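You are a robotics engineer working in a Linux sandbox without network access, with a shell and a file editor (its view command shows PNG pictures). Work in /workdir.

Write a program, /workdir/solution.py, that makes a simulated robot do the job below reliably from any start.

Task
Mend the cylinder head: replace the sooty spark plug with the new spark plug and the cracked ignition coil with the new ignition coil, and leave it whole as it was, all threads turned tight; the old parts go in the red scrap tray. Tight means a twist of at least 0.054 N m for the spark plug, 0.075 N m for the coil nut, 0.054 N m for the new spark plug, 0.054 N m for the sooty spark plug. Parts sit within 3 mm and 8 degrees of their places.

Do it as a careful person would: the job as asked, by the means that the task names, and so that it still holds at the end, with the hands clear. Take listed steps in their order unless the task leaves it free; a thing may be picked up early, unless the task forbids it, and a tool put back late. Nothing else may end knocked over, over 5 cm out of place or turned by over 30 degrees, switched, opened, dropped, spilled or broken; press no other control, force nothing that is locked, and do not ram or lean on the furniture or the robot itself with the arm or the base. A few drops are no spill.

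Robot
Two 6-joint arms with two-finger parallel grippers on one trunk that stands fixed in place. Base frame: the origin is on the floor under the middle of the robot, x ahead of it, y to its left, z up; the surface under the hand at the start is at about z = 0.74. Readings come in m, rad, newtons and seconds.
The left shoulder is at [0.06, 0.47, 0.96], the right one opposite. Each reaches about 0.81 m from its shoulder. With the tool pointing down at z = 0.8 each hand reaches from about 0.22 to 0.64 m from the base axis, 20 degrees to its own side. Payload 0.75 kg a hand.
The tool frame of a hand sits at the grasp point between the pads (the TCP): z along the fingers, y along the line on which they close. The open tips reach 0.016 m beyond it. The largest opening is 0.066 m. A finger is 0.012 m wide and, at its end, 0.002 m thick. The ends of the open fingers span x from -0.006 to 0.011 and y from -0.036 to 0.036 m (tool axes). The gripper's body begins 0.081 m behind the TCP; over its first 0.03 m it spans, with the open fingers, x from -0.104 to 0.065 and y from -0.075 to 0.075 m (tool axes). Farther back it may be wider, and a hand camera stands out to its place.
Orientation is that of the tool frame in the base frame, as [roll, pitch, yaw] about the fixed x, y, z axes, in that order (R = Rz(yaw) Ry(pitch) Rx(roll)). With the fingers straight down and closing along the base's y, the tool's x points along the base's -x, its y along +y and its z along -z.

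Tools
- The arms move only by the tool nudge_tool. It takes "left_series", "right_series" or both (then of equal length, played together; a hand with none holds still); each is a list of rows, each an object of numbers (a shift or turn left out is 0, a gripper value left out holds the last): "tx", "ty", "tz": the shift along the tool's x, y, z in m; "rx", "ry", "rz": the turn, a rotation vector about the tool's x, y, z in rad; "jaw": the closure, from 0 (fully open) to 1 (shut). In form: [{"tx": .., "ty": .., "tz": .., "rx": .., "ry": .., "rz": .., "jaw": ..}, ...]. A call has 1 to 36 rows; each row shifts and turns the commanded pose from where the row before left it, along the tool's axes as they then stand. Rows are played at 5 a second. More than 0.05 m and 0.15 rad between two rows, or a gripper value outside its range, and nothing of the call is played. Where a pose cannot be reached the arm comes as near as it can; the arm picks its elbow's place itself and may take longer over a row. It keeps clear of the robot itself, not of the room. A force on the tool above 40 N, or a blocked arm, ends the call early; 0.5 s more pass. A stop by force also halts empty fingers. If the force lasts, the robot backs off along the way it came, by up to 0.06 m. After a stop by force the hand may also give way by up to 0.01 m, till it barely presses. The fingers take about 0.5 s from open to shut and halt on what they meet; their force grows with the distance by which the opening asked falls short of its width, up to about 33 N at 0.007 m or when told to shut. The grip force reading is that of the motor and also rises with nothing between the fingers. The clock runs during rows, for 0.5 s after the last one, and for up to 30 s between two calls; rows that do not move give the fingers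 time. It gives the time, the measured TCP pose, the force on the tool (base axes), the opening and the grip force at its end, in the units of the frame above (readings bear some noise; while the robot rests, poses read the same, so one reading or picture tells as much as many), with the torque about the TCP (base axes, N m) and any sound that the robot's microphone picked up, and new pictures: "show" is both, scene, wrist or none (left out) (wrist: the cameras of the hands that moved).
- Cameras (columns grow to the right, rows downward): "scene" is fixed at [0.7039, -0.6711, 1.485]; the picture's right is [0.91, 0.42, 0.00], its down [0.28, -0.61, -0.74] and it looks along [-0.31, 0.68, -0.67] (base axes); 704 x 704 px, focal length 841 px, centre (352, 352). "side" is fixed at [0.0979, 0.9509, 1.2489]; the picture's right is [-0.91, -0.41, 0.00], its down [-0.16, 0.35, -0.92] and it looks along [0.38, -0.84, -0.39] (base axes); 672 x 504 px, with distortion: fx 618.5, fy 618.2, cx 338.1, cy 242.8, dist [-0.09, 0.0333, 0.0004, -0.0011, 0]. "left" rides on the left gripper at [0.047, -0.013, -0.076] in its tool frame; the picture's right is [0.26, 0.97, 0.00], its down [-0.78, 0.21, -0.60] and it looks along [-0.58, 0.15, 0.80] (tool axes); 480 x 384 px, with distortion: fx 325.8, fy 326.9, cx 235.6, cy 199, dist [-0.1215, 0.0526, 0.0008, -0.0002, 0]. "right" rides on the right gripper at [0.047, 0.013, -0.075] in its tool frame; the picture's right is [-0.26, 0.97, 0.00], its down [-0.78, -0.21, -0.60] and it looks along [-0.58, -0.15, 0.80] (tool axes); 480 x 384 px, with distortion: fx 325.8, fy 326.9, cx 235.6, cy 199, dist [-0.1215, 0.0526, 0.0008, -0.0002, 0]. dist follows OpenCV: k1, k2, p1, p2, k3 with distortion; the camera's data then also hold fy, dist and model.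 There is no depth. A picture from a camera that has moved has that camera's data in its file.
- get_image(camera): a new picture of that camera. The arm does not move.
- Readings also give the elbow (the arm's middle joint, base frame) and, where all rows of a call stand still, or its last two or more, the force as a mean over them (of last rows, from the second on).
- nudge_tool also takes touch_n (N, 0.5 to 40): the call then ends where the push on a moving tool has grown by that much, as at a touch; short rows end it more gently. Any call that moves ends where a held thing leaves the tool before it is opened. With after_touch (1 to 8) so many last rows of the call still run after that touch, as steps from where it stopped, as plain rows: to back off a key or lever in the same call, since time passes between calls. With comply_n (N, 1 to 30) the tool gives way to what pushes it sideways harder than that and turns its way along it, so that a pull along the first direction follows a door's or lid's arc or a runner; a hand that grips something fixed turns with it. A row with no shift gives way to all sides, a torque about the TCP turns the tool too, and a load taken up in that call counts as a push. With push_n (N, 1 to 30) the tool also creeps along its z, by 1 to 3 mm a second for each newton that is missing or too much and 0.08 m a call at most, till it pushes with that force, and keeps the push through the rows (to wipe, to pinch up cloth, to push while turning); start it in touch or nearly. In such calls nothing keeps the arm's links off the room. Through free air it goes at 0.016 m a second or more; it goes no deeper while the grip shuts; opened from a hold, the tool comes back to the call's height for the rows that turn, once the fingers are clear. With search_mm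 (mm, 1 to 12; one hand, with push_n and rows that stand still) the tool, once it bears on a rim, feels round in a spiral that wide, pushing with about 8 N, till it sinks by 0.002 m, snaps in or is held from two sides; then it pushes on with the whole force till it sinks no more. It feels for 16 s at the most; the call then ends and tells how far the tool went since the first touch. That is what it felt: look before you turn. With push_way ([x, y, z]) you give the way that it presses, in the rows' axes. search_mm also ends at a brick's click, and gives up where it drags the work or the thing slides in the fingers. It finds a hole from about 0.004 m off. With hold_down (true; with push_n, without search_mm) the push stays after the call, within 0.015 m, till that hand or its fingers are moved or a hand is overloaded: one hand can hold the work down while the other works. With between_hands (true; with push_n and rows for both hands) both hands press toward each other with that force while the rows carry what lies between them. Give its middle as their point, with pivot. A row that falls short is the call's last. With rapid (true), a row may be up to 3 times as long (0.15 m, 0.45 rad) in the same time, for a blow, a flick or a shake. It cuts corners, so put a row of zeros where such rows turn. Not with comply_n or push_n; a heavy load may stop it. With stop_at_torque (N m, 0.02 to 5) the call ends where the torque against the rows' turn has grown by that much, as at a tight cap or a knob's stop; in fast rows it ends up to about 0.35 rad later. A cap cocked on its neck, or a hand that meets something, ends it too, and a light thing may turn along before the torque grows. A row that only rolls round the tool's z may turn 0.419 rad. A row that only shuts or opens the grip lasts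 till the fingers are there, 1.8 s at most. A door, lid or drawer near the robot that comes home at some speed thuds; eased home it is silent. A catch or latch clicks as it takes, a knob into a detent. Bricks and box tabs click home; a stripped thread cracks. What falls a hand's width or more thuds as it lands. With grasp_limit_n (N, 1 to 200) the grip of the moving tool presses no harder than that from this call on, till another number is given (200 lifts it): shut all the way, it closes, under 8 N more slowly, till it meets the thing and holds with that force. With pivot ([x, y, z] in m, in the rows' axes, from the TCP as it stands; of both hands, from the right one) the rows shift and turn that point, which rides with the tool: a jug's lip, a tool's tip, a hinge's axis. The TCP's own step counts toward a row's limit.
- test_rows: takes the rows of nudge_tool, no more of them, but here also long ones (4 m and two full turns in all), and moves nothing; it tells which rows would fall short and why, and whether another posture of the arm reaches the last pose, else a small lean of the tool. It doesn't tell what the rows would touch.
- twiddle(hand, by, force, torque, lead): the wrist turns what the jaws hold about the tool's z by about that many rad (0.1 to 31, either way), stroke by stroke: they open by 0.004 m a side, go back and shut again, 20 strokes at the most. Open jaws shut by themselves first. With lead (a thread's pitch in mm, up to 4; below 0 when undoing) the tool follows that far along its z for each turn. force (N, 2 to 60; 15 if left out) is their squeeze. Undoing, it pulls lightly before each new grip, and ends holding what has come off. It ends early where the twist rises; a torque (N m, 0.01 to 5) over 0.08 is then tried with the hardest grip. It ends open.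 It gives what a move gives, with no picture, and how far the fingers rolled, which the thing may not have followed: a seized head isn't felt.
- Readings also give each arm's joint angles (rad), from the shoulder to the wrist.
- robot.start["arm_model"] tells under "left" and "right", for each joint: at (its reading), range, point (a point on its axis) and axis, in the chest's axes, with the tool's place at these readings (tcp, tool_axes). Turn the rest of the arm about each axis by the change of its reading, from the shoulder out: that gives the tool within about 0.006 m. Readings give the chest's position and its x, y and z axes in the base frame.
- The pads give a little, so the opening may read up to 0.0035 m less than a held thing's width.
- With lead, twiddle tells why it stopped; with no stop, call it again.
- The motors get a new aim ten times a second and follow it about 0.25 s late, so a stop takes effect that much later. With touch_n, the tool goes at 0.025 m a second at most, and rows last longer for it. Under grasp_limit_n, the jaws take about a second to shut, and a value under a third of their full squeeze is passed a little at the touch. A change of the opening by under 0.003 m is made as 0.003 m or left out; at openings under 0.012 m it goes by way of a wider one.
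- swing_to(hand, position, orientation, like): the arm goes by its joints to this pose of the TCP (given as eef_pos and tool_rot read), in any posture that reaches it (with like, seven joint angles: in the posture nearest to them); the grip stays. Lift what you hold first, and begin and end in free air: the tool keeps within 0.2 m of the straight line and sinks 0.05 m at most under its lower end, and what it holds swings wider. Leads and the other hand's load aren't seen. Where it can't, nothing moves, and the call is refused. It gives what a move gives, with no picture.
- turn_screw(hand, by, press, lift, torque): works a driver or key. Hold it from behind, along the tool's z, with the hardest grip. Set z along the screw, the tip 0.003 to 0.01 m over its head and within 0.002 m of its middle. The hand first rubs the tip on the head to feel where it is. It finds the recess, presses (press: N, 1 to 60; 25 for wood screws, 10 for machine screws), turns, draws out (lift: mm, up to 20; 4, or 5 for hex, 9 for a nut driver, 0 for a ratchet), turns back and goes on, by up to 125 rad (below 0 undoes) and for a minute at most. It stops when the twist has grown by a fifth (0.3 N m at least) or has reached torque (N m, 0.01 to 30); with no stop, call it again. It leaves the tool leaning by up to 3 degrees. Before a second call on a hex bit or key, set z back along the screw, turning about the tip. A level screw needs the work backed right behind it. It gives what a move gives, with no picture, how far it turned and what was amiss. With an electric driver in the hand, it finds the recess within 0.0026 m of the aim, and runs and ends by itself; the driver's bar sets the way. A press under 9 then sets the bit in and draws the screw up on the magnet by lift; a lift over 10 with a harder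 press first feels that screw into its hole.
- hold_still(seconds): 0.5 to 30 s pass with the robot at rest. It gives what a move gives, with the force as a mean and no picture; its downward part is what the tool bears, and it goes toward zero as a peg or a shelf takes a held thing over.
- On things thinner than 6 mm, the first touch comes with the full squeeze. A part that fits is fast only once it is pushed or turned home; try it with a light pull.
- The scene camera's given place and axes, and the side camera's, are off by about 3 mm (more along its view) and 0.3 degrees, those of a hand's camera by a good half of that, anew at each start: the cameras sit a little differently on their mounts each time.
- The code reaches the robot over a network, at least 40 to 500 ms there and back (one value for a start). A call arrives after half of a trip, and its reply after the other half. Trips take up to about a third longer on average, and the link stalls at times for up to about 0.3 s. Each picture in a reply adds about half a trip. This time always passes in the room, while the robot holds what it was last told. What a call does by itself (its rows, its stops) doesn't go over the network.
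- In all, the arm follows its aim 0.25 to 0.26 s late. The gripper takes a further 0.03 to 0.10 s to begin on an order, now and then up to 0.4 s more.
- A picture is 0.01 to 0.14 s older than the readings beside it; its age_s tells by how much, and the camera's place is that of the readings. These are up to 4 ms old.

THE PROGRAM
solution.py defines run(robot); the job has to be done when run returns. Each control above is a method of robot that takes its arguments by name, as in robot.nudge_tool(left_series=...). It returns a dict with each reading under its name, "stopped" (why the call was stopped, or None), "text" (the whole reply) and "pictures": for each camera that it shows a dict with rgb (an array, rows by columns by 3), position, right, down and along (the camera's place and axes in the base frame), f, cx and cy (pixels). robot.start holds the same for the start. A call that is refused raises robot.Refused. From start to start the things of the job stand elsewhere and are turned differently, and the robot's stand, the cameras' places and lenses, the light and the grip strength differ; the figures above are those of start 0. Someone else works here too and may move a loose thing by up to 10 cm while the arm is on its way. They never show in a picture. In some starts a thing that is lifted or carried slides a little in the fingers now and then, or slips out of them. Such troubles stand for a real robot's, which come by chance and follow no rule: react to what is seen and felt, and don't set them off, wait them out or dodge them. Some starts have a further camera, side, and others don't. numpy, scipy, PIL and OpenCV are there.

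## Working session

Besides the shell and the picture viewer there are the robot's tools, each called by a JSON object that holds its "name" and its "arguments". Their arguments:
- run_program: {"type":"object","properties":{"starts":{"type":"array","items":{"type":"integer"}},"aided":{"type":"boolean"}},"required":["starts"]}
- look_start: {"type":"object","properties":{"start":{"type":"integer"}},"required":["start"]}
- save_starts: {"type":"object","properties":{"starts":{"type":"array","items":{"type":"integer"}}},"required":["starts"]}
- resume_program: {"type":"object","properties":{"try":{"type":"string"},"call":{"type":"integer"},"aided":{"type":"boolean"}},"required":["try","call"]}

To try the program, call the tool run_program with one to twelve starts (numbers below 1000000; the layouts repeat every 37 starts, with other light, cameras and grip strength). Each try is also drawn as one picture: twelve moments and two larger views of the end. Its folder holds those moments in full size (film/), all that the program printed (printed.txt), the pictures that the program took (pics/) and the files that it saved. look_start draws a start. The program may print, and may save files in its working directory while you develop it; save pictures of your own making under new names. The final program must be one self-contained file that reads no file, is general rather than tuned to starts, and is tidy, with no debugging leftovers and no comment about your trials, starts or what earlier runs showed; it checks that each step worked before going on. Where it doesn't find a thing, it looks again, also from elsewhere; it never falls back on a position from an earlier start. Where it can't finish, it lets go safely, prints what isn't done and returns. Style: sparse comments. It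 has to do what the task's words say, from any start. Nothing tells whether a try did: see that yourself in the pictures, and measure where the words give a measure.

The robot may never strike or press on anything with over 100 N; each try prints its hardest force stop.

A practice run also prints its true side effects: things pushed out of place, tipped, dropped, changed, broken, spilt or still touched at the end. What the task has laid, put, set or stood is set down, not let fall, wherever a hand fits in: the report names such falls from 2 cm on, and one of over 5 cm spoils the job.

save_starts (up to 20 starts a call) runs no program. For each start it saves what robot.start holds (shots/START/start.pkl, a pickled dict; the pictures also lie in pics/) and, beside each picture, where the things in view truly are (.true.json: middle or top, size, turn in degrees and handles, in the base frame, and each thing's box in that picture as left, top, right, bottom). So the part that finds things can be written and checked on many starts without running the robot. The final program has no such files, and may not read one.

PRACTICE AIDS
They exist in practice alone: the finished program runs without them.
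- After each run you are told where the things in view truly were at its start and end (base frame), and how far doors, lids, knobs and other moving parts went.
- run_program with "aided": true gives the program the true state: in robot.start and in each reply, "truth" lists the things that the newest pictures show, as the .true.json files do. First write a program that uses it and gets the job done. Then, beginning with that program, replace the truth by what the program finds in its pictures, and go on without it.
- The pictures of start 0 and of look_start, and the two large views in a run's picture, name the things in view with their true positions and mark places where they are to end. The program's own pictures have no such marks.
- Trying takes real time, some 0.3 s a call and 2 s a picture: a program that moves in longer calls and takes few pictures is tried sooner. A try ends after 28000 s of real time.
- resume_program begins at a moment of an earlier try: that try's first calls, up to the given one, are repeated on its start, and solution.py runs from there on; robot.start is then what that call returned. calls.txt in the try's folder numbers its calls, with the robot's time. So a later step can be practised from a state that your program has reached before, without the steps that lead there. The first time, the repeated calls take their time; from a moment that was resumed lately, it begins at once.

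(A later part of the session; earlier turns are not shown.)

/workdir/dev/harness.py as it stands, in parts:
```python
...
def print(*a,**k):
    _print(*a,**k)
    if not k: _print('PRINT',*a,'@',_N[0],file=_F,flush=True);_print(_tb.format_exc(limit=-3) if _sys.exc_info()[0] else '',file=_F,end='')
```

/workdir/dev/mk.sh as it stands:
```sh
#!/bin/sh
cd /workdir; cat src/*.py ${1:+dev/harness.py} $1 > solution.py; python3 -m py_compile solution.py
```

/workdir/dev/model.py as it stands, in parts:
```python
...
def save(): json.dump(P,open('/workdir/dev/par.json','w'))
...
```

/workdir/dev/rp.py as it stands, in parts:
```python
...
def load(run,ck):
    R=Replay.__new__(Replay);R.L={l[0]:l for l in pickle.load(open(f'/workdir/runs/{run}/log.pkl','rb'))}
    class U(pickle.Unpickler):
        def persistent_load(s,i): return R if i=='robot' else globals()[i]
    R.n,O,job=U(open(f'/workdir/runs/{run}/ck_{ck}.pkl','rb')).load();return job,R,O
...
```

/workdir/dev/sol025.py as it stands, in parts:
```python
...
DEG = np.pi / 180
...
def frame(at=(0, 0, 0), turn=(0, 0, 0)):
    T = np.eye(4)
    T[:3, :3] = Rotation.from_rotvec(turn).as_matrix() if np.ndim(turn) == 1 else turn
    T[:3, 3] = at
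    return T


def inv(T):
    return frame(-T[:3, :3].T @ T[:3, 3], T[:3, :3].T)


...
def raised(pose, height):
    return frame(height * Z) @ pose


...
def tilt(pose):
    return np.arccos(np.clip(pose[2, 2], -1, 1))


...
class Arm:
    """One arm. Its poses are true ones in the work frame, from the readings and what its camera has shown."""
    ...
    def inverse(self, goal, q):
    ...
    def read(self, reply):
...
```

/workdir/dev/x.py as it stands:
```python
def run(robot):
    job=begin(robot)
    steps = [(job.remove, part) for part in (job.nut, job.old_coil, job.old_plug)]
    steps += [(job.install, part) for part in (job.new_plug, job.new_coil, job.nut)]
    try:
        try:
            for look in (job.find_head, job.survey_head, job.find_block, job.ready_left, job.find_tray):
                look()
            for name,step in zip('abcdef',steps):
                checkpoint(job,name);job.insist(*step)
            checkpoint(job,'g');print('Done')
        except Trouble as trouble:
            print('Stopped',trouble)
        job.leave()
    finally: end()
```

```bash
cd /workdir && cat src/d_survey.py src/e_search.py
```

```text
# How a threaded part is worked: its way along the thread, the turn of a stroke, the strokes of a call, the opening for the way
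# back, the height from which the fingers come down on it, the turns between readings of the torque before and after it rises,
# and the mean torque over so many readings that is tight.
Thread = collections.namedtuple("Thread", "travel sweep batch gap hover coarse fine tight readings")
PITCH = 1.25 * MM

# What parts of one kind share: the seat, the grip from above and its width, the thread, the directions that point down when one
# lies flat or leans on something, other holds (place, turns about the axis or None for any, width), and the tilt from which it stands up.
Kind = collections.namedtuple("Kind", "seat grip width thread rests slants holds steady")
NUT = Kind(NUT_SEAT, (0, 0, 20.5), 13, Thread(7 * MM, 62 * DEG, 4, 19 * MM, 18 * MM, 15.5 * DEG, 4 * DEG, 0.125, 3),
           [-Z, Z, (0, 0.97, 0.22)], [], [((0, 0, 4), None, 15)], 45 * DEG)
PLUG = Kind(PLUG_SEAT, (0, 0, 67), 10.4, Thread(6.25 * MM, 300 * DEG, 1, 15.5 * MM, 28 * MM, 50 * DEG, 12 * DEG, 0.075, 4),
            [-Z, (1, 0, 0.05)], [(1, 0, z) for z in (0.5, -0.45, 1.2, -1.2, -7)],
            [((0, 0, 57), None, 10), ((0, 0, 24), None, 14.5), ((0, 0, 42), None, 10.6), ((0, 0, 7), None, 11.2)], 6 * DEG)
COIL = Kind(COIL_SEAT, (-3, 0, -6), 30, None,
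            [Z, -Z, (-0.92, 0, -0.38)]
            + [(x, side * y, z) for side in (1, -1) for x, y, z in ((0, 1, -0.05), (-0.44, 0.87, -0.23), (0.42, 0.82, -0.38))],
            [], [((0, 0, -11), (0, 180), 30), ((-6.7, 0, -12.5), (90, 270), 49), ((0, 0, -50), None, 21)], 6 * DEG)


class Part:
    """A loose part. Its pose is in the work frame, or in the tool's while held; its tint gives ranges of hue, saturation and value."""

    def __init__(self, name, kind, solids, tint, home=None, scrap=False):
        self.name, self.kind, self.solids, self.shape = name, kind, solids, Shape(solids)
        self.tint, self.home, self.scrap, self.size = tint, home, scrap, length(np.ptp(self.shape.points, axis=0))
        self.seat, self.thread, self.width = kind.seat, kind.thread, kind.width * MM
        self.grip = downward(np.array(kind.grip) * MM, np.pi)
        self.pose, self.place = kind.seat, "head" if home is None else "block"
        self.hole, self.foot = home, self.shape.points[:, 2].min() * Z

    @property
    def middle(self):
        return apply(self.pose, self.shape.middle)


class Survey:
    """Where things are, and the looks that tell it."""

    def __init__(self, robot):
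        self.right, self.left = Arm(robot, "right"), Arm(robot, "left")
        self.right.other, self.left.other = self.left, self.right
        self.nut = Part("coil nut", NUT, nut_solids(), [(33, 65), (0.25, 1), (0.3, 9)])
        self.old_coil = Part("cracked ignition coil", COIL, coil_solids(False), [(8, 35), (0.2, 1), (0, 9)], scrap=True)
        self.old_plug = Part("sooty spark plug", PLUG, plug_solids(False), [(10, 55), (0.15, 1), (0, 9)], scrap=True)
        self.new_coil = Part("new ignition coil", COIL, coil_solids(), [(-180, 180), (0, 1), (0, 0.55)], COIL_IN_BLOCK)
        self.new_plug = Part("new spark plug", PLUG, plug_solids(), [(-180, 180), (0, 0.3), (0, 9)], PLUG_IN_BLOCK)
        self.parts = [self.nut, self.old_coil, self.old_plug, self.new_plug, self.new_coil]
        self.base = self.block = self.tray = None

    def head(self):
        return Shape(head_solids() + [solid for part in self.parts if part.place == "head" for solid in placed(part.solids, part.pose)])

    def spares(self):
        return Shape(block_solids() + [solid for part in self.parts if part.place == "block" for solid in placed(part.solids, part.home)])

    def scene(self, but=None):
        """The known things with their poses."""
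        fixed = [(self.head(), np.eye(4)), (self.spares(), self.block), (TRAY, self.tray), (STAND, self.base),
                 (BACKDROP, frame(max(self.tray[0, 3] + 0.035, 0) * X))]
        return fixed + [(part.shape, part.pose) for part in self.parts if part.place in ("bench", "tray") and part is not but]

    def from_base(self, *point):
        return apply(self.base, point)

    def to_base(self, points):
        return apply(inv(self.base), points)

    def in_block(self, part):
        pose = self.block @ part.home
        return headed(pose, np.pi) if part.kind is PLUG else pose

    def on_seat(self, part, height=0.0, yaw=0.0):
        """The pose of a part above its seat; a threaded one is turned from the middle of the hand's strokes."""
        if part.kind is PLUG:
            yaw += self.right.solve(downward((0, 0, 0.125)), Arm.USUAL)[5] - np.pi
        return raised(part.seat, height) @ frame(turn=yaw * Z)

    def stand_by(self, arm):
        side = 1 if arm is self.left else -1
        goal = downward(self.from_base(0.33, side * 0.44, 1.06), -side * 0.3)
        if length(arm.miss(goal)[:3]) > 0.03:
            arm.travel(goal, pace=0.04)

    def see_head(self, arm=None, **options):
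        arm = arm or self.right
        return arm.learn(lambda e: inv(arm.pose_at(arm.q, e) @ arm.mount_at(e)), arm.view(), self.head(), **options)

    def catch_head(self, arm):
        """Fit the head where the camera may be far from where it is thought to be; True where it was found."""
        view, head, trials = arm.view(), self.head(), [(None, 0)]
        for roll in np.arange(-12, 13, 4) * DEG:
            pose = view.pose @ frame(turn=roll * Z) @ inv(view.pose)
            outline = Outline(view, head, pose)
            if len(outline.point) > 100:
                trials.append(outline.best_shift(pose, 60))
        return self.see_head(arm, start=max(trials, key=lambda trial: trial[1])[0], reach=12, least=0.55).quality >= 0.55

    def tie(self, arm, poses, wanted):
        """Tie an arm to the work frame by so many views of the head."""
        for pose in poses:
            arm.go(pose, pace=0.04, show="wrist")
            wanted -= self.see_head(arm, search=16, least=0.62).quality >= 0.62 or self.catch_head(arm)
            if not wanted:
                return
        raise Trouble("the %s camera did not find the head" % arm.side)

    def find_head(self):
        arm = self.right
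        self.left.go(downward((0.3, 0.46, 1.08), -0.3), pace=0.04, swing=True)
        arm.go(downward((0.36, -0.42, 1.05)), pace=0.04, swing=True)
        arm.calibrate()
        for x, y in ((0.34, -0.14), (0.38, -0.22), (0.3, -0.05), (0.42, -0.3)):
            arm.go(downward((x, y, 1.05)), pace=0.04, show="wrist")
            view = arm.view()
            hue, saturation, _ = view.hues()
            best = None
            for patch in blobs((hue > 9) & (hue < 27) & (saturation > 0.45), 150)[:4]:
                spot = view.on_plane(patch.mean(0), 0.895)
                for yaw in np.array([0, -15, 15, -30, 30]) * DEG:
                    guess = [view], self.head(), frame(spot - 0.155 * Z, yaw * Z), spread((20, 20, 10), (4, 4, 8))
                    fit = Fit(*guess, start=Fit(*guess, search=40, reach=8).pose, reach=8)
                    if fit.count > 300 and (best is None or fit.quality > best.quality):
                        best = fit
                    if best and best.quality > 0.6:
                        break
            if best and best.quality > 0.55:
                arm.base = inv(frame(apply(best.pose, 0.15 * Z) - 0.15 * Z, rotvec(best.pose) * Z))
                self.see_head(start=arm.camera @ inv(view.pose) @ best.pose, reach=3)
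                return
        raise Trouble("the cylinder head was not found")

    def survey_head(self):
        arm = self.right
        views = [((-0.05, 0.02, 0.24), -40), ((-0.03, -0.03, 0.21), 85), ((-0.04, -0.01, 0.2), 30),
                 ((-0.06, 0, 0.26), 0), ((-0.05, -0.02, 0.24), 55)]
        self.tie(arm, [downward(at, yaw * DEG) for at, yaw in views], 3)
        turn = frame(turn=(heading(arm.base) + arm.errors[11] + arm.errors[0]) * Z)
        self.base = frame(arm.pose[:3, 3] - apply(turn, arm.reading[:3, 3])) @ turn

    def ready_left(self):
        self.left.calibrate()
        self.left.base = self.base
        views = [(0.33, 0.2, -60), (0.3, 0.12, -20), (0.36, 0.12, -95), (0.3, 0.15, -50), (0.34, 0.06, -30)]
        self.tie(self.left, [downward(self.from_base(x, y, 1.02), yaw * DEG) for x, y, yaw in views], 2)

    def see_block(self):
        """Look for the block in the present view; True where it was found."""
        view = self.right.view()
        if self.block is not None:
            fit = Fit([view], self.spares(), self.block, spread((4, 4, 3), (0.6, 0.6, 3)), reach=10)
            if fit.quality > 0.55 and fit.count > 100:
                self.block = fit.pose
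                return True
        hue, saturation, value = view.hues()
        wood = (hue > 22) & (hue < 45) & (saturation > 0.3)
        pose, share = self.right.footprint(wood, value < 0.4, BLOCK_HALF + 0.002, 0.02)
        if share < 0.3:
            return False
        fits = [Fit([view], self.spares(), pose @ frame(turn=yaw * Z), spread((10, 10, 4), (0.7, 0.7, 6)), search=12, reach=10)
                for yaw in (0, np.pi)]
        fit = max(fits, key=lambda fit: fit.quality)
        if fit.quality > 0.5 and fit.count > 100:
            self.block = fit.pose
        return self.block is fit.pose

    def find_block(self):
        for x, y, yaw in ((0.27, -0.3, 0), (0.3, -0.42, 0), (0.3, -0.2, 0), (0.4, -0.35, 0), (0.25, -0.1, 80), (0.42, -0.48, 0)):
            self.right.travel(downward(self.from_base(x, y, 1.04), yaw * DEG), pace=0.04, show="wrist")
            if self.see_block():
                return
        raise Trouble("the spares block was not found")

    def see_tray(self):
        hue, saturation, value = self.left.view().hues()
        return self.left.footprint((np.abs(hue + 2) < 14) & (saturation > 0.25), value < 0.4, TRAY_HALF, TRAY_RIM, self.tray)

    def find_tray(self):
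        """Look from afar for a hint of the tray, then from above it."""
        arm, hint = self.left, self.tray
        lookouts = [(0.3, 0.33, -50), (0.27, 0.3, 0), (0.36, 0.4, -80), (0.28, 0.18, 0), (0.42, 0.3, -90)]
        offsets = [((-0.04, 0.05, 0.22), -50), ((-0.06, 0, 0.26), 0), ((0, 0.07, 0.26), -90), ((0.03, 0.05, 0.26), -120)]
        for attempt in range(9):
            poses = [] if hint is None else [downward(hint[:3, 3] + shift, yaw * DEG) for shift, yaw in offsets]
            poses = [pose for pose in poses if arm.reaches(pose) and self.to_base(pose[:3, 3])[0] > 0.23]
            x, y, yaw = lookouts[attempt % len(lookouts)]
            goal = poses[attempt // 2 % len(poses)] if poses else downward(self.from_base(x, y, 1.04), yaw * DEG)
            arm.travel(goal, pace=0.04, show="wrist")
            pose, share = self.see_tray()
            expected = poses and length(pose[:3, 3] - hint[:3, 3]) < 0.03
            if share > (0.9 if not expected else 0.3 if arm.held else 0.5):
                self.tray = pose
                return
            hint = pose if share > 0.2 else None
        raise Trouble("the scrap tray was not found")

    def height_of(self, part, station, highest):
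        """How far above a station the part shows in the right camera, or None where it does not show."""
        place, part.place = part.place, "lost"
        view, part.place = self.right.view(self.scene()), place
        turns = (0, 20, 40) if part.kind is NUT else (0,)
        fits = [Fit([view], part.shape, raised(station, height) @ frame(turn=turn * DEG * Z), spread((0.4, 0.4, 2), (1, 1, 6)))
                for height in np.arange(0, highest, 0.003) for turn in turns]
        best = max(fits, key=lambda fit: fit.quality)
        return best.pose[2, 3] - station[2, 3] if best.quality > 0.5 else None


def clearance(points, scene):
    """How far points are from the bench and its things."""
    return np.min([points[:, 2]] + [shape.distance(apply(inv(at), points)) for shape, at in scene], axis=0)


def is_clear(pose, points, scene, margin=0.0):
    """Whether points of the hand keep off everything, the more so the farther they are from the fingertips."""
    return (clearance(apply(pose, points), scene) > margin + 0.0008 + 0.05 * (FINGERTIP - points[:, 2]).clip(0, 0.15)).all()


def first_hit(eye, ray, scene):
    """How far a ray goes till it meets a thing or the bench."""
    return min([eye[2] / -ray[2]] + [shape.cast(apply(inv(at), eye), (ray @ at[:3, :3])[None])[0][0] for shape, at in scene])


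def resting(down):
    """The turn that makes a direction point down."""
    down = unit(np.array(down, float))
    across = unit(np.cross(down, Y if abs(down[1]) < 0.5 else X))
    return frame(turn=np.array([across, np.cross(across, down), -down]))


class Search(Survey):
    """Finding a part that is not where it should be."""

    def vantages(self, target, *distances):
        """Arms and poses from which a hand camera has a clear sight of a place."""
        scene = self.scene()
        arms = [(self.right, 1), (self.left, -1)][::1 if self.to_base(target)[1] < 0.1 else -1]
        for distance, (arm, side), yaw in itertools.product(distances, arms, (20, 85, -45, 135, -100)):
            hand, mount = downward((0, 0, 0), side * yaw * DEG), arm.mount_at(arm.errors)
            ray = (hand @ mount)[:3, :3] @ unit(np.array([0, -0.3, 1]))
            eye = target - distance * ray
            pose = frame(eye - apply(hand, mount[:3, 3])) @ hand
            if (self.to_base(pose[:3, 3])[0] > 0.22 and first_hit(eye, ray, scene) > distance - 0.02
                    and is_clear(pose, hand_points(Arm.OPEN), scene, 0.015) and arm.reaches(pose)):
                yield arm, pose

    def look_from(self, arm, pose, part):
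        """Go to a pose and return the view, which knows of all things but this part."""
        self.stand_by(arm.other)
        arm.travel(pose, gap=Arm.OPEN, pace=0.04, show="wrist")
        self.see_head(arm, least=0.6)
        if arm is self.right:
            self.see_block()
        return arm.view(self.scene(part))

    def patches(self, view, part):
        """Patches of a part's tint that stand out from a level face, each with that face's height."""
        grid = np.stack(np.meshgrid(*[np.arange(0, size, 2) for size in view.size]), -1)
        depth, thing, solid, _ = view.render(view.things, grid.reshape(-1, 2))
        rays = view.ray(grid)
        depth = np.minimum(depth.reshape(grid.shape[:2]), view.eye[2] / np.maximum(-rays[..., 2], 0.05))
        hits = view.eye + rays * depth[..., None]
        label = (100 * thing + solid).reshape(depth.shape).astype(np.float32)
        plain = cv2.morphologyEx(label, cv2.MORPH_GRADIENT, np.ones((5, 5), np.uint8)) == 0
        plain &= (np.abs(hits[..., 2:] - LEVELS).min(-1) < 0.001) & (outside(self.to_base(hits)[..., :2], (0.18, -0.7), (0.68, 0.7)) < 0)
        seen, ground = view.smooth[::2, ::2], cv2.medianBlur(view.rgb, 121)[::2, ::2].astype(float)
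        for face in np.unique(label[plain & (label >= 0)]):
            ground[label == face] = np.median(seen[label == face], axis=0)
        mask = plain & (length(seen - ground) > 0.22 * (ground.mean(2) + 30))
        for channel, (low, high) in zip(view.hues(), part.tint):
            mask &= ((channel >= low) & (channel <= high))[::2, ::2]
        mask = cv2.morphologyEx(mask.astype(np.uint8), cv2.MORPH_CLOSE, np.ones((3, 3), np.uint8))
        area, found = np.sort(np.ptp(part.shape.points, axis=0))[1:].prod(), []
        for patch in blobs(mask, 6):
            columns, rows = patch.astype(int).T
            if 0.06 < ((2 * depth[rows, columns] / view.focal[0]) ** 2).sum() / area < 2.5:
                found.append((2 * patch, np.median(hits[rows, columns, 2])))
        return found

    def trials(self, views, part, place, floor):
        """Unlike poses of a part near a place, on a floor or with two views also above it, that meet the pictures' edges best."""
        trials, best = [], []
        across, heights = np.linspace(-0.3, 0.3, 29) * part.size, np.arange(0, 0.033, 0.003) if len(views) > 1 else [0]
        offsets = np.stack(np.meshgrid(across, across, heights), -1).reshape(29, -1, 3)
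        shifts = [((view.pixel(place + offsets) - view.pixel(place)) / 2 + 20).astype(np.float32) for view in views]
        for down in part.kind.rests + part.kind.slants:
            for yaw in np.arange(0, 60 if part.kind is not COIL and abs(down[2]) == 1 else 360, 12) * DEG:
                turn = frame(turn=yaw * Z) @ resting(down) @ frame(-part.shape.middle)
                pose = frame((*place[:2], floor - lowest(turn, part.shape.points))) @ turn
                outlines = [Outline(view, part.shape, pose) for view in views]
                if min(len(outline.point) for outline in outlines) >= 12:
                    scores = sum(cv2.remap(outline.scores(pose, 40), shift, None, cv2.INTER_LINEAR)
                                 for outline, shift in zip(outlines, shifts))
                    trials.append((scores.max(), frame(offsets.reshape(-1, 3)[scores.argmax()]) @ pose))
        for _, pose in sorted(trials, key=lambda trial: -trial[0]):
            if len(best) < 10 and all(length(rotvec(inv(pose) @ other)) > 20 * DEG for other in best):
                best.append(pose)
        return best

    def fit_from(self, views, part, poses, shift, turn, **options):
        """Fits of a part from several poses, each free to shift and to turn about its middle by so many mm and degrees, the best first."""
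        fits = []
        for pose in poses:
            cov = hinged(pose, frame(apply(pose, part.shape.middle)), spread(shift, turn))
            fit = Fit(views, part.shape, pose, cov, bold=True, **options)
            fit.quality *= fit.count and np.mean([likeness(view, part.shape, fit.pose) for view in views])
            fits.append(fit)
        return sorted(fits, key=lambda fit: -fit.quality)

    def sightings(self, view, part, near):
        """Places where a part may show in a view, each with the height of what it lies on, the likeliest first."""
        found = []
        patches = [(view.on_plane(patch.mean(0), floor + 0.15 * part.size), floor) for patch, floor in self.patches(view, part)]
        for place, floor in sorted(patches, key=lambda patch: length(patch[0] - near))[:6]:
            views = [view.coarse(place, part.size)]
            for fit in self.fit_from(views, part, self.trials(views, part, place, floor), (6, 6, 0.2), (3, 3, 8))[:1]:
                found.append((fit.quality, apply(fit.pose, part.shape.middle), floor))
        return [(place, floor) for quality, place, floor in sorted(found, key=lambda entry: -entry[0])[:3] if quality > 0.35]

    def stations(self, part):
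        """Where a part may stand in a hole or on a peg."""
        return {"head": part.seat} if part.hole is None else {"head": part.seat, "block": self.block @ part.hole}

    def station_of(self, part, pose, lean=16 * DEG, aside=0.007):
        for place, station in self.stations(part).items():
            shift = apply(pose, part.foot) - apply(station, part.foot)
            if tilt(pose) < lean and length(shift[:2]) < aside and -0.005 < shift[2] < 0.02:
                return place
        return None

    def examine(self, part, place, floor):
        """Look closely from two sides. Returns fits of the part that rest on something or, with more credit, stand at a station."""
        options, scene = list(self.vantages(place, 0.19, 0.25, 0.31)), self.scene(part)
        if not options:
            return []
        eyes = np.array([apply(pose, arm.nominal_mount[:3, 3]) for arm, pose in options]) - place
        merit = length(unit(eyes) - unit(eyes[0])).clip(max=0.5) - length(eyes) - [0.2 * (arm is not options[0][0]) for arm, _ in options]
        views = [self.look_from(*options[k], part).coarse(place, part.size) for k in (0, merit.argmax())]
        near = [station for station in self.stations(part).values() if length(apply(station, part.shape.middle) - place) < 0.03]
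        standing = [raised(station, height * MM) for station in near for height in (0, 3, 6, 9)]
        fits = self.fit_from(views, part, self.trials(views, part, place, floor), 4, 10) + self.fit_from(views, part, standing, 2, 3)
        for fit in fits:
            fit.quality *= 1.2 if self.station_of(part, fit.pose) else 1
        supports = [thing for thing in scene if thing[0] is not BACKDROP]
        return [fit for fit in fits if self.station_of(part, fit.pose, 50 * DEG, 0.009)
                or abs(clearance(apply(fit.pose, part.shape.points), supports).min()) < 0.005]

    def settled(self, part, pose):
        """The pose in which a part lies flat on what is under it, where that is near this one."""
        if part.kind is PLUG and tilt(pose) > 12 * DEG:
            pose = pose @ frame(turn=np.arctan2(-pose[2, 1], -pose[2, 0]) * Z)
        downs, middle = unit(np.array(part.kind.rests, float)) @ pose[:3, :3].T, apply(pose, part.shape.middle)
        down = downs[downs[:, 2].argmin()]
        flat = frame(middle, np.cross(down, -Z)) @ frame(-middle) @ pose
        rise = middle[2] - first_hit(middle, -Z, self.scene(part)) - lowest(flat, part.shape.points)
        return raised(flat, rise) if down[2] < -np.cos(14 * DEG) and abs(rise) < 0.0045 else pose

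    def accept(self, part, pose, usual=np.pi):
        """Take a pose as that of a part. Of a nut's six like headings, that nearest to the usual one is kept."""
        part.place = self.station_of(part, pose)
        if part.place == "block":
            part.home = inv(self.block) @ pose
        elif part.place is None:
            pose = self.settled(part, pose)
            in_tray = outside(apply(inv(self.tray) @ pose, part.shape.middle)[:2], -TRAY_HALF, TRAY_HALF) < -0.012
            part.place = "tray" if in_tray and lowest(pose, part.shape.points) < 0.02 else "bench"
        if part.kind is NUT and tilt(pose) < DEG:
            pose = headed(pose, usual + (heading(pose) - usual + 30 * DEG) % (60 * DEG) - 30 * DEG)
        part.pose = pose

    def refit(self, arm, part):
        """Look for a loose part close to where it was; True where it was found."""
        view = arm.view(self.scene(part)).coarse(part.middle, part.size)
        fits = [self.fit_from([view], part, [part.pose], (6, 6, 0.2), (0.1, 0.1, 8), search=search, reach=6)[0] for search in (0, 14)]
        fit = max(fits, key=lambda fit: fit.quality)
        if fit.quality > 0.4:
            self.accept(part, fit.pose, heading(part.pose))
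        return fit.quality > 0.4

    def guesses(self, part):
        """Lists of places where a lost part may be, outwards from where it was last known."""
        last = part.middle - first_hit(part.middle, -Z, self.scene()) * Z
        stations = [(apply(pose, part.shape.middle), lowest(pose, part.shape.points)) for pose in self.stations(part).values()]
        grid = [self.from_base(x, y, 0) * [1, 1, 0] for x in (0.26, 0.39, 0.52) for y in np.arange(-0.55, 0.56, 0.22)]
        yield [station for station in stations if length((station[0] - last)[:2]) < 0.03]
        for target, count in [(last, 2)] + [(point, 1) for point in sorted(grid, key=lambda point: length(point - last))]:
            for arm, pose in itertools.islice(self.vantages(target, 0.36), count):
                yield self.sightings(self.look_from(arm, pose, part), part, last)
            if target is last:
                yield stations

    def locate(self, part):
        """Search for a part. The longer the search, the less well the best fit has to be."""
        part.place, tried, fits, bar = "lost", [], [], 0.58
        for guesses in self.guesses(part):
            for place, floor in guesses:
                if sum(length(place - other) < 0.02 for other in tried) < 2 and not any(fit.quality > 0.62 for fit in fits):
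                    fits += self.examine(part, place, floor)
                    tried.append(place)
            if any(fit.quality > bar for fit in fits):
                return self.accept(part, max(fits, key=lambda fit: fit.quality).pose)
            bar = max(bar - 0.04, 0.43)
        raise Trouble("the %s was not found" % part.name)
```

```bash
cd /workdir && cat dev/harness.py dev/xr.py dev/rec.sh; cat dev/mont.py | head -30; cat dev/dr.sh
```

```text
import pickle as _pk, os as _os, time as _tm, traceback as _tb, sys as _sys
np.set_printoptions(precision=1, suppress=True, linewidth=200)
_LOG=[]; _N=[0]; _F=open('trace.txt','a'); _PIC=[]; _O=[None]; _LAST={}; _Q=[0]
def T(*a): print(*a,file=_F,flush=True)
def mm(T_): return np.r_[T_[:3,3]/MM]
def _tl(T_): return np.array([T_[0,2],T_[1,2],T_[2,2]])/DEG
def _truth(r):
    out=[]
    if _O[0] is None: return out
    for t in r.get('truth',[]):
        if 'centre' not in t or t['name'] in('spark plug','ignition coil'): continue
        c=(np.array(t['centre'])-_O[0])/MM
        if t['name']=='coil nut' and abs(c[2]-146)<2 and min(abs(c[1]-60),abs(c[1]-142))<2: continue
        k=''.join(w[0] for w in t['name'].split()).upper();v=f"{c[0]:.0f},{c[1]:.0f},{c[2]:.0f} y{t['yaw']:.0f} t{t['tilt']}"
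        if _LAST.get(k)!=v: out.append(f'{k}<{v}>')
        _LAST[k]=v
    return out
class Spy:
    def __init__(s,robot): s._r=robot; s.start=robot.start; s.Refused=robot.Refused
    def __getattr__(s,n):
        def f(**k):
            _N[0]+=1
            r=getattr(s._r,n)(**k); _LOG.append((_N[0],n,k,r))
            extra=[l[:90] for l in r['text'].split('\n') if l and not l.startswith(('time_s','left_','right_','chest','right joints','left joints','stops so','head pan','taken','picture'))]
            sd='left' if 'left_series' in k or 'left' in k.values() else 'right'
            fr=_sys._getframe();who=[]
            while fr:
                if isinstance(fr.f_locals.get('self'),Job): who.append(fr.f_code.co_name)
                fr=fr.f_back
            kk=' '.join(f'{len(b)}r' if 'series' in a else f'{a[:5]}={b}' for a,b in k.items() if b is not False and a not in('show','hand','camera'))
            if 'time_s' in r: T(f"#{_N[0]} {r['time_s']:.0f}s {sd[0].upper()} {who[0] if who else ''} {n[:2] if n!='nudge_tool' else ''} {kk} g{r[sd+'_finger_gap']*1e3:.1f} F{np.round(r.get(sd+'_mean force',r[sd+'_wrist_force'])).astype(int)} T{r[sd+'_ft_torque'][2]}"+(f" z{r[sd+'_eef_pos'][2]*1e3-740:.1f} r{r[sd+'_joint angles'][6]:.2f}" if any('rz' in w and len(w)==1 for w in k.get(sd+'_series',[])) else ''),*extra,*_truth(r))
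            else: T(f'#{_N[0]} pic',*_truth(r))
            return r
        return f
def _overlay(o,pose,name=''):
    view=o.view;k=2*view.rgb.shape[1]/view.size[0];key=view.rgb[::40,::40].tobytes()
    if _PIC and _PIC[0]==key and not name: im=_PIC[1]
    else: im=(255*(cv2.resize(view.rgb[...,::-1],None,fx=2,fy=2,interpolation=cv2.INTER_CUBIC)/255.)**0.7).astype(np.uint8)
    off,st,_=o.match(pose,1.5)
    for u,a,s in zip(o.project(pose)[0],off,st):
        cv2.circle(im,tuple(np.round(((u+0.5)*k-0.5)*16).astype(int)),14,(0,255,0) if s>0.3 and abs(a)<0.9 else (0,0,255),-1,cv2.LINE_AA,4)
    _PIC[:]=[key,im];_os.makedirs('ov',exist_ok=True);cv2.imwrite(f'ov/{_N[0]:03d}{name}.jpg',im)
_fi=Fit.__init__
def _fit(s,views,shape,prior,cov,*a,**k):
    _fi(s,views,shape,prior,cov,*a,**k)
    if s.count and not _Q[0]:
        if s.quality>0.3 or not k.get('search'): _overlay(s.outlines[0],s.pose)
        T(f'    fit{len(shape.planes)} n{s.count} q{s.quality:.2f} d',twist(inv(prior)@s.pose)/([MM]*3+[DEG]*3))
Fit.__init__=_fit
_mv=Arm.move
def _move(s,*g,**k):
    ok=_mv(s,*g,**k);T('    at',mm(s.pose),'miss',mm(s.pose)-mm(g[-1]),f'{length(rotvec(s.pose@inv(g[-1])))/DEG:.1f}');return ok
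Arm.move=_move
_sh=Arm.see_held
def _held(s,*a):
    b=s.held.pose;_sh(s,*a);T('    in hand',mm(s.held.pose),_tl(s.held.pose)[:2],'by',twist(inv(b)@s.held.pose)/([MM]*3+[DEG]*3),'seen' if s.held.pose is not b else 'UNSEEN')
Arm.see_held=_held
_lo=Arm.lower
def _lower(s,*a,**k):
    v=_lo(s,*a,**k);T('    lowered',None if v is None else round(v/MM,1));return v
Arm.lower=_lower
_tr=Arm.trim
def _trim(s,g,**k):
    n=_N[0];_tr(s,g,**k);h=frame(k.get('ahead',0)*Z);T('    trim',_N[0]-n,'miss',mm(s.pose@h)-mm(g@h),f'{length(rotvec(s.pose@inv(g)))/DEG:.1f}','band',s.band[:,0]*1e3,s.band[:,1])
Arm.trim=_trim
_fp=Arm.footprint
def _foot(s,*a):
    p,sh=_fp(s,*a);T('    footprint',mm(p),f'{heading(p)/DEG:.0f} {sh:.2f}');return p,sh
Arm.footprint=_foot
class _P(_pk.Pickler):
    def persistent_id(s,o): return 'robot' if isinstance(o,Spy) else o.__name__ if isinstance(o,type) and globals().get(o.__name__) is o and o.__name__ in('Job','Arm','Part','Shape','Thread','Kind','Grasp') else 'NUT' if o is NUT else 'PLUG' if o is PLUG else 'COIL' if o is COIL else None
def checkpoint(job,name):
    _P(open(f'ck_{name}.pkl','wb')).dump((_N[0],_O[0],job));T('CHECKPOINT',name,_N[0])
def begin(robot,ck=None):
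    robot=Spy(robot)
    if ck is None:
        h=[t for t in robot.start.get('truth',[]) if t['name']=='cylinder head']
        _O[0]=np.array(h[0]['centre'])-[.022,.082,.074] if h else None
        T(*_truth(robot.start));_pk.dump(robot.start,open('start.pkl','wb'))
        return Job(robot)
    class U(_pk.Unpickler):
        def persistent_load(s,i): return robot if i=='robot' else globals()[i]
    _N[0],_O[0],job=U(open('/workdir/runs/'+ck,'rb')).load()
    return job
def end():
    if _sys.exc_info()[0]: T(_tb.format_exc())
    _pk.dump(_LOG,open('log.pkl','wb'))
_ho=Survey.height_of
def _height(s,part,*a):
    _Q[0]+=1;v=_ho(s,part,*a);_Q[0]-=1;T('    height_of',part.name,None if v is None else round(v/MM,1));return v
Survey.height_of=_height
_ff=Search.fit_from
def _fit_from(s,views,part,*a,**k):
    _Q[0]+=1;v=_ff(s,views,part,*a,**k);_Q[0]-=1
    if v and v[0].count:
        for i,o in enumerate(v[0].outlines): _overlay(o,v[0].pose,'ab'[i] if len(views)>1 else '')
    T(f'    fit_from{len(views)}',part.name[:9],*[f"[{apply(f.pose,part.shape.middle)/MM} t{tilt(f.pose)/DEG:.0f} q{f.quality:.2f} n{f.count}]" for f in v[:len(views)]]);return v
Search.fit_from=_fit_from
_ac=Search.accept
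def _accept(s,part,pose,*a):
    _ac(s,part,pose,*a);T('    accept',part.name,part.place,part.middle/MM,f't{tilt(part.pose)/DEG:.0f} h{heading(part.pose)/DEG:.0f}')
Search.accept=_accept
_pl=Handling.plan
def _plan(s,arm,part):
    t=_tm.process_time();g=_pl(s,arm,part);T('    plan',arm.side,part.name,f'{_tm.process_time()-t:.1f}s',None if g is None else (mm(g.pose),_tl(part.pose@g.pose),g.width));return g
Handling.plan=_plan
_print=print
def print(*a,**k):
    _print(*a,**k)
    if not k: _print('PRINT',*a,'@',_N[0],file=_F,flush=True);_print(_tb.format_exc(limit=-3) if _sys.exc_info()[0] else '',file=_F,end='')
DROP={}
_send=Arm.send
def _dsend(s,rows,aim,**o):
    part=s.held
    if part and DROP.get(part.name) is not None:
        for k,row in enumerate(rows[:30]):
            DROP[part.name]-=length(np.array([row.get(t,0) for t in('tx','ty','tz')]))
            if DROP[part.name]<0:
                DROP[part.name]=None;rows=[dict(r) for r in rows[:k+2]];rows[k].update(s.opening(s.gap+0.012))
                aim=s.aim;P=s.forward(aim)[0]
                for r in rows: P=P@frame([r.get(t,0) for t in('tx','ty','tz')],[r.get(t,0) for t in('rx','ry','rz')]);aim=s.inverse(P,aim)
                rows+=[{},{},s.opening(0)];T('DROPPING',part.name,mm(s.pose_at(aim,s.errors)@part.pose));break
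    return _send(s,rows,aim,**o)
Arm.send=_dsend
def true_of(reply,part):
    for t in reply.get('truth',[]):
        if t['name']==part.name and 'centre' in t:
            c=np.array(t['centre'])-_O[0]
            if not(part.name=='coil nut' and abs(c[2]-.146)<.002 and min(abs(c[1]-.06),abs(c[1]-.142))<.002): return c,t
    return None,None
def run(robot):
    job=begin(robot);rb=job.right.robot
    rng=np.random.default_rng(int(rb.start['pictures']['scene']['rgb'].sum()))
    steps=[(job.remove,p) for p in(job.nut,job.old_coil,job.old_plug)]+[(job.install,p) for p in(job.new_plug,job.new_coil,job.nut)]
    try:
        for look in (job.find_head, job.survey_head, job.find_block, job.ready_left, job.find_tray): look()
        for name,(step,part) in zip('abcdef',steps):
            DROP[part.name]=None if name in 'af' and rng.random()<.5 else rng.uniform(.04,.2)+.03*part.scrap
            checkpoint(job,name);T('STEP',name,DROP[part.name])
            try: job.insist(step,part)
            except Trouble as e:
                print('FAILED',name,e)
                if job.right.held or job.left.held or part.place=='head' and name<'d': break
        else: print('Done')
        job.leave()
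    finally: end()
#!/bin/sh
cd /workdir; export OMP_NUM_THREADS=1 OPENBLAS_NUM_THREADS=1
printf '%s\n' "$@" | xargs -P2 -I{} sh -c 'python3 dev/dry.py {} /workdir/dev/dry_rec.py 2>/tmp/dry_err{} | grep -v ^time; tail -3 /tmp/dry_err{}'
import sys,pickle,cv2,numpy as np
cam=sys.argv[1]; ss=[int(a) for a in sys.argv[4:]]; n=int(sys.argv[2]); w=int(sys.argv[3])
ims=[]
for s in ss:
    d=pickle.load(open(f'shots/{s}/start.pkl','rb'))
    im=d['pictures'][cam]['rgb'][...,::-1]
    im=cv2.resize(im,(w,int(w*im.shape[0]/im.shape[1])),interpolation=cv2.INTER_AREA)
    cv2.putText(im,str(s),(5,20),0,0.7,(0,255,0),2)
    ims.append(im)
while len(ims)%n: ims.append(ims[0]*0)
cv2.imwrite('dev/m.png',np.vstack([np.hstack(ims[i:i+n]) for i in range(0,len(ims),n)]))
#!/bin/sh
cd /workdir; export OMP_NUM_THREADS=1 OPENBLAS_NUM_THREADS=1
printf '%s\n' "$@" | xargs -P2 -I{} sh -c 'echo "== {} $(python3 dev/dry.py {} $X 2>/tmp/dry_err{} | cut -c1-90 | uniq -c | head -5 | tr "\n" ";") $(tail -1 /tmp/dry_err{})"'
```

```bash
cd /workdir && python3 - <<'E'
from PIL import Image
def m(run,names,out,cols):
    ims=[Image.open(f'runs/{run}/pics/{n}.png').convert('RGB').resize((400,320)) for n in names]
    W=Image.new('RGB',(400*cols,320*((len(ims)+cols-1)//cols)))
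    for i,im in enumerate(ims): W.paste(im,(400*(i%cols),320*(i//cols)))
    W.save(out)
m('026_start7018',['345_right','358_right'],'dev/m.png',2)
m('026_start7021',['083_right','094_right','095_right','106_right','112_right','114_right','115_right','117_right','118_right'],'dev/m2.png',3)
E
cat runs/026_start7021/pics/118_right.json; ls runs/026_start7021
```

```text
{"position": [0.4648, -0.1521, 1.0175], "right": [-0.3639, 0.9304, 0.0435], "down": [0.8323, 0.3039, 0.4636], "along": [0.4181, 0.2049, -0.885], "f": 325.8, "cx": 235.6, "cy": 199.0, "fy": 326.9, "dist": [-0.1215, 0.0526, 0.0008, -0.0002, 0], "model": "radial", "age_s": 0.049}calls.txt
film
film.png
pics
printed.txt
solution.py
```

View /workdir/dev/m.png

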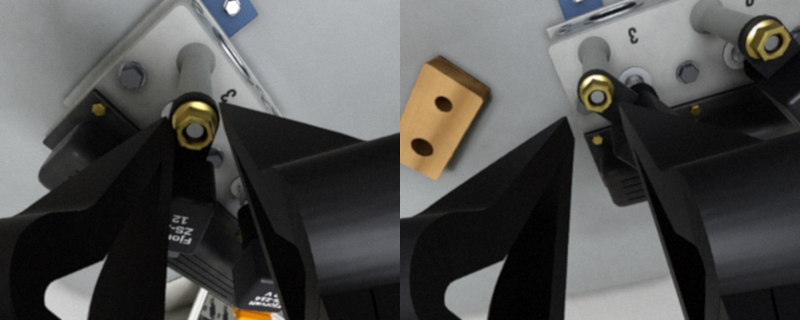

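View /workdir/dev/m2.png

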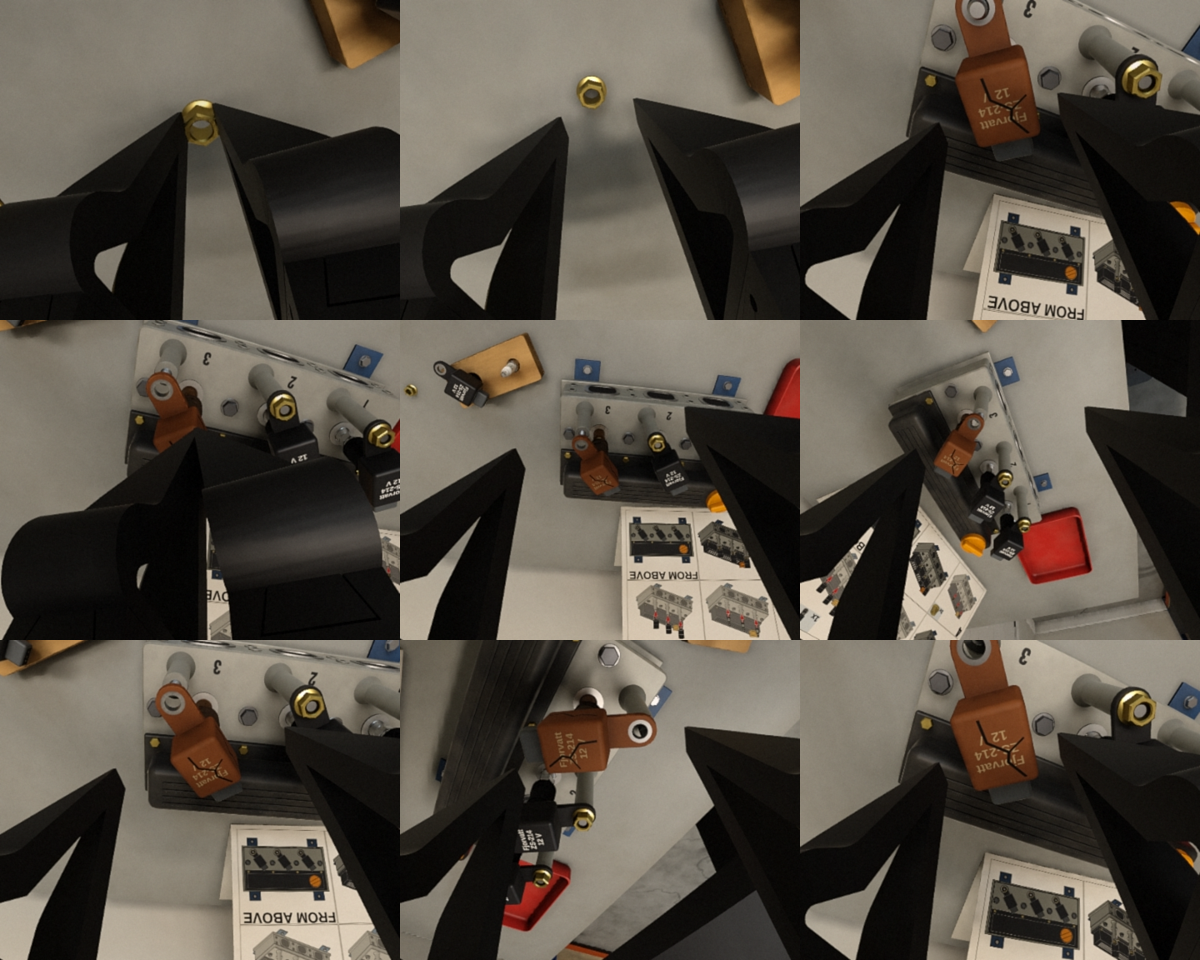

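```bash
cd /workdir && sh dev/mk.sh dev/x.py && echo built
```

```text
built
```

{"name": "run_program", "arguments": {"starts": [7021], "aided": true}}

```text
start 7021: the program ran to its end; ended at 848 s after 288 calls; force stops 0; side effects: none; picture: runs/027_start7021/film.png
truly, at the start (base frame, m): cylinder head middle [0.505, -0.055, 0.814], turned -90.0 degrees; spark plug middle [0.483, 0.027, 0.834], turned -90.0 degrees; ignition coil middle [0.478, 0.024, 0.871], turned -90.0 degrees; coil nut middle [0.452, 0.005, 0.886], turned -90.0 degrees; spark plug middle [0.483, -0.055, 0.834], turned -90.0 degrees; ignition coil middle [0.478, -0.058, 0.871], turned -90.0 degrees; coil nut middle [0.452, -0.077, 0.886], turned -90.0 degrees; new spark plug middle [0.412, -0.259, 0.781], turned -66.0 degrees; new ignition coil middle [0.434, -0.322, 0.778], turned -66.0 degrees; coil nut middle [0.452, -0.159, 0.886], turned -90.0 degrees; sooty spark plug middle [0.483, -0.137, 0.834], turned -90.0 degrees; cracked ignition coil middle [0.478, -0.14, 0.871], turned -90.0 degrees; red scrap tray top [0.44, 0.225, 0.744], turned -90.0 degrees; red scrap tray middle [0.44, 0.225, 0.755], turned -90.0 degrees; spares block middle [0.426, -0.292, 0.754], turned -66.0 degrees
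truly, at the end (base frame, m): cylinder head middle [0.505, -0.055, 0.814], turned -90.0 degrees; spark plug middle [0.483, 0.027, 0.834], turned -90.0 degrees; ignition coil middle [0.478, 0.024, 0.871], turned -90.0 degrees; coil nut middle [0.452, 0.005, 0.886], turned -90.0 degrees; spark plug middle [0.483, -0.055, 0.834], turned -90.0 degrees; ignition coil middle [0.478, -0.058, 0.871], turned -90.0 degrees; coil nut middle [0.452, -0.077, 0.886], turned -90.0 degrees; new spark plug middle [0.483, -0.137, 0.834], turned -31.0 degrees; new ignition coil middle [0.478, -0.14, 0.871], turned -90.0 degrees; coil nut middle [0.452, -0.159, 0.886], turned -54.0 degrees; sooty spark plug middle [0.442, 0.192, 0.751], turned 54.0 degrees; cracked ignition coil middle [0.439, 0.262, 0.76], turned -119.0 degrees; red scrap tray top [0.44, 0.225, 0.744], turned -90.0 degrees; spares block middle [0.425, -0.293, 0.754], turned -66.0 degrees; red scrap tray middle [0.44, 0.225, 0.755], turned -90.0 degrees
Mishap: the coil nut slipped out of the fingers
Done
```

```bash
cd /workdir && cp dev/sol025.py solution.py && ls runs/027_start7021 && cat > dev/t15.py <<'E'
import pickle,json,sys,numpy as np
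src=''.join(open(f'/workdir/src/{n}.py').read() for n in 'a_vision b_models c_arm d_survey e_search f_handling g_job'.split())
exec(src)
np.set_printoptions(precision=2,suppress=True,linewidth=200)
class R: start=pickle.load(open('/workdir/runs/027_start7021/start.pkl','rb'))
arm=Arm(R,'right')
print(arm.limits.T)
for n in ('095','118'):
    p=json.load(open(f'/workdir/runs/026_start7021/pics/{n}_right.json'))
    cam=frame(p['position'],Rotation.from_matrix(np.transpose([p[k] for k in('right','down','along')])).as_matrix())
    tool=cam@inv(arm.nominal_mount)
    q=arm.inverse(tool,Arm.USUAL)
    print(n,tool[:3,3],'z',tool[:3,2],'lean',(np.pi-tilt(tool))/DEG,q)
    for h in np.arange(0,0.2,0.02):
        q=arm.inverse(raised(tool,h),q if q is not None else Arm.USUAL); print('  ',round(tool[2,3]+h,3),q)
E
python3 dev/t15.py; cat dev/dry.py
```

```text
calls.txt
ck_a.pkl
ck_b.pkl
ck_c.pkl
ck_d.pkl
ck_e.pkl
ck_f.pkl
ck_g.pkl
film
film.png
log.pkl
ov
pics
printed.txt
solution.py
start.pkl
trace.txt
[[-3.05 -1.82  0.03 -3.05 -1.83 -3.05]
 [ 3.05  1.22  3.11  3.05  2.2   3.05]]
095 [ 0.49 -0.14  0.93] z [-0.03 -0.   -1.  ] lean 1.726500265824854 [0.65 0.73 0.89 0.02 1.55 0.05]
   0.931 [0.65 0.73 0.89 0.02 1.55 0.05]
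   0.951 [0.65 0.73 0.82 0.02 1.62 0.06]
   0.971 [0.65 0.73 0.75 0.02 1.69 0.06]
   0.991 [0.65 0.75 0.65 0.02 1.77 0.06]
   1.011 [0.65 0.79 0.5  0.02 1.87 0.06]
   1.031 None
   1.051 None
   1.071 None
   1.091 None
   1.111 None
118 [ 0.5  -0.14  0.93] z [-0.16 -0.02 -0.99] lean 9.252798991837942 [0.62 0.98 0.41 0.08 1.89 0.01]
   0.935 [0.62 0.98 0.41 0.08 1.89 0.01]
   0.955 None
   0.975 None
   0.995 None
   1.015 None
   1.035 None
   1.055 None
   1.075 None
   1.095 None
   1.115 None
"""kinematic dry run of solution.py with a dummy robot (catches typos)"""
import sys,os,pickle,numpy as np
D='/tmp/dry/'+sys.argv[1];os.makedirs(D,exist_ok=True);os.chdir(D);open('trace.txt','w')
G={'__name__':'sol'};exec(compile(open('/workdir/solution.py').read(),'solution.py','exec'),G);globals().update({k:v for k,v in G.items() if k[0]!='_' and k!='print'})
import json,glob
n=int(sys.argv[1]);start=pickle.load(open(f'/workdir/shots/{n}/start.pkl','rb'))
start['truth']=json.load(open(glob.glob(f'/workdir/shots/{n}/pics/*scene*.true.json')[0]))['things']
O=np.array([t for t in start['truth'] if t['name']=='cylinder head'][0]['centre'])-[.022,.082,.074]
B=[t for f in glob.glob(f'/workdir/shots/{n}/pics/*.true.json') for t in json.load(open(f))['things'] if t['name']=='spares block'];B=B[0] if B else dict(centre=O+[0,-.2,0],yaw=-90);BP=frame((*(B['centre']-O)[:2],0),(B['yaw']+90)*DEG*Z)
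class R:
    class Refused(Exception): pass
    def __init__(s):
        s.start=start;s.r=dict(start,text='',stopped=None);s.k={h:Arm(s,h) for h in('left','right')};s.q={h:a.q for h,a in s.k.items()}
    def get_image(s,camera): return dict(pictures=start['pictures'],text='')
    def nudge_tool(s,rapid=False,**k):
        r=dict(s.r);r['right_mean force']=r['left_mean force']=[0,0,0]
        for h,a in s.k.items():
            rows=k.get(h+'_series')
            if rows is None: continue
            assert 1<=len(rows)<=36,len(rows)
            P=a.forward(s.q[h])[0]
            for w in rows:
                t=np.array([w.get(x,0) for x in('tx','ty','tz','rx','ry','rz')]);m=3 if rapid else 1
                assert length(t[:3])<=.05*m and (length(t[3:])<=.15*m or not t[:5].any() and abs(t[5])<=.419),t
                P=P@frame(t[:3],t[3:]);q=a.inverse(P,s.q[h]);assert q is not None,'reach';s.q[h]=q;r['time_s']+=.2
                if 'jaw' in w: r[h+'_finger_gap']=max(.066*(1-w['jaw']),getattr(s,'w',.013))
            r['time_s']+=.8;r[h+'_eef_pos']=P[:3,3];r[h+'_tool_rot']=Rotation.from_matrix(P[:3,:3]).as_euler('xyz');r[h+'_joint angles']=np.insert(s.q[h],2,0)
        s.r=r;return r
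rb=R()
Arm.play=lambda s,q:np.full(6,1e-6)
def fit(s,view,shape,prior,cov,*a,**k): s.pose,s.cov,s.quality,s.count,s.outlines=prior,cov,.9,999,[]
G['likeness']=lambda *a:1
Fit.__init__=fit
def fh(s): s.left.go(downward((0.3,0.46,1.08),-0.3),pace=0.04,swing=True);s.right.go(downward((0.36,-0.42,1.05)),swing=True);s.right.go(downward((0.34,-0.14,1.05)));s.right.base=frame(-O)
Job.find_head=fh
Arm.footprint=lambda s,m,d,half,h,known=None:(known if known is not None else BP if half[1]<.08 else frame((-.043,.362,0)),.9)
Arm.grips=lambda s,w:True
Job.misgrip=lambda s,p:0
lo=Arm.lower;Arm.lower=lambda s,g,**k:(s.go(g),0)[1]
def press(s,f): s.reply=dict(s.reply,text='snap');return True
Arm.press=press
lf=Job.lifts
def lifts(s):
    if sys._getframe(1).f_code.co_name=='start_thread': return False
    return lf(s)
Job.lifts=lifts
Arm.torque=lambda s:.2
Survey.height_of=lambda s,*a:0
if len(sys.argv)>2: exec(open(sys.argv[2]).read())
run(rb);print('time',rb.r['time_s'])
```

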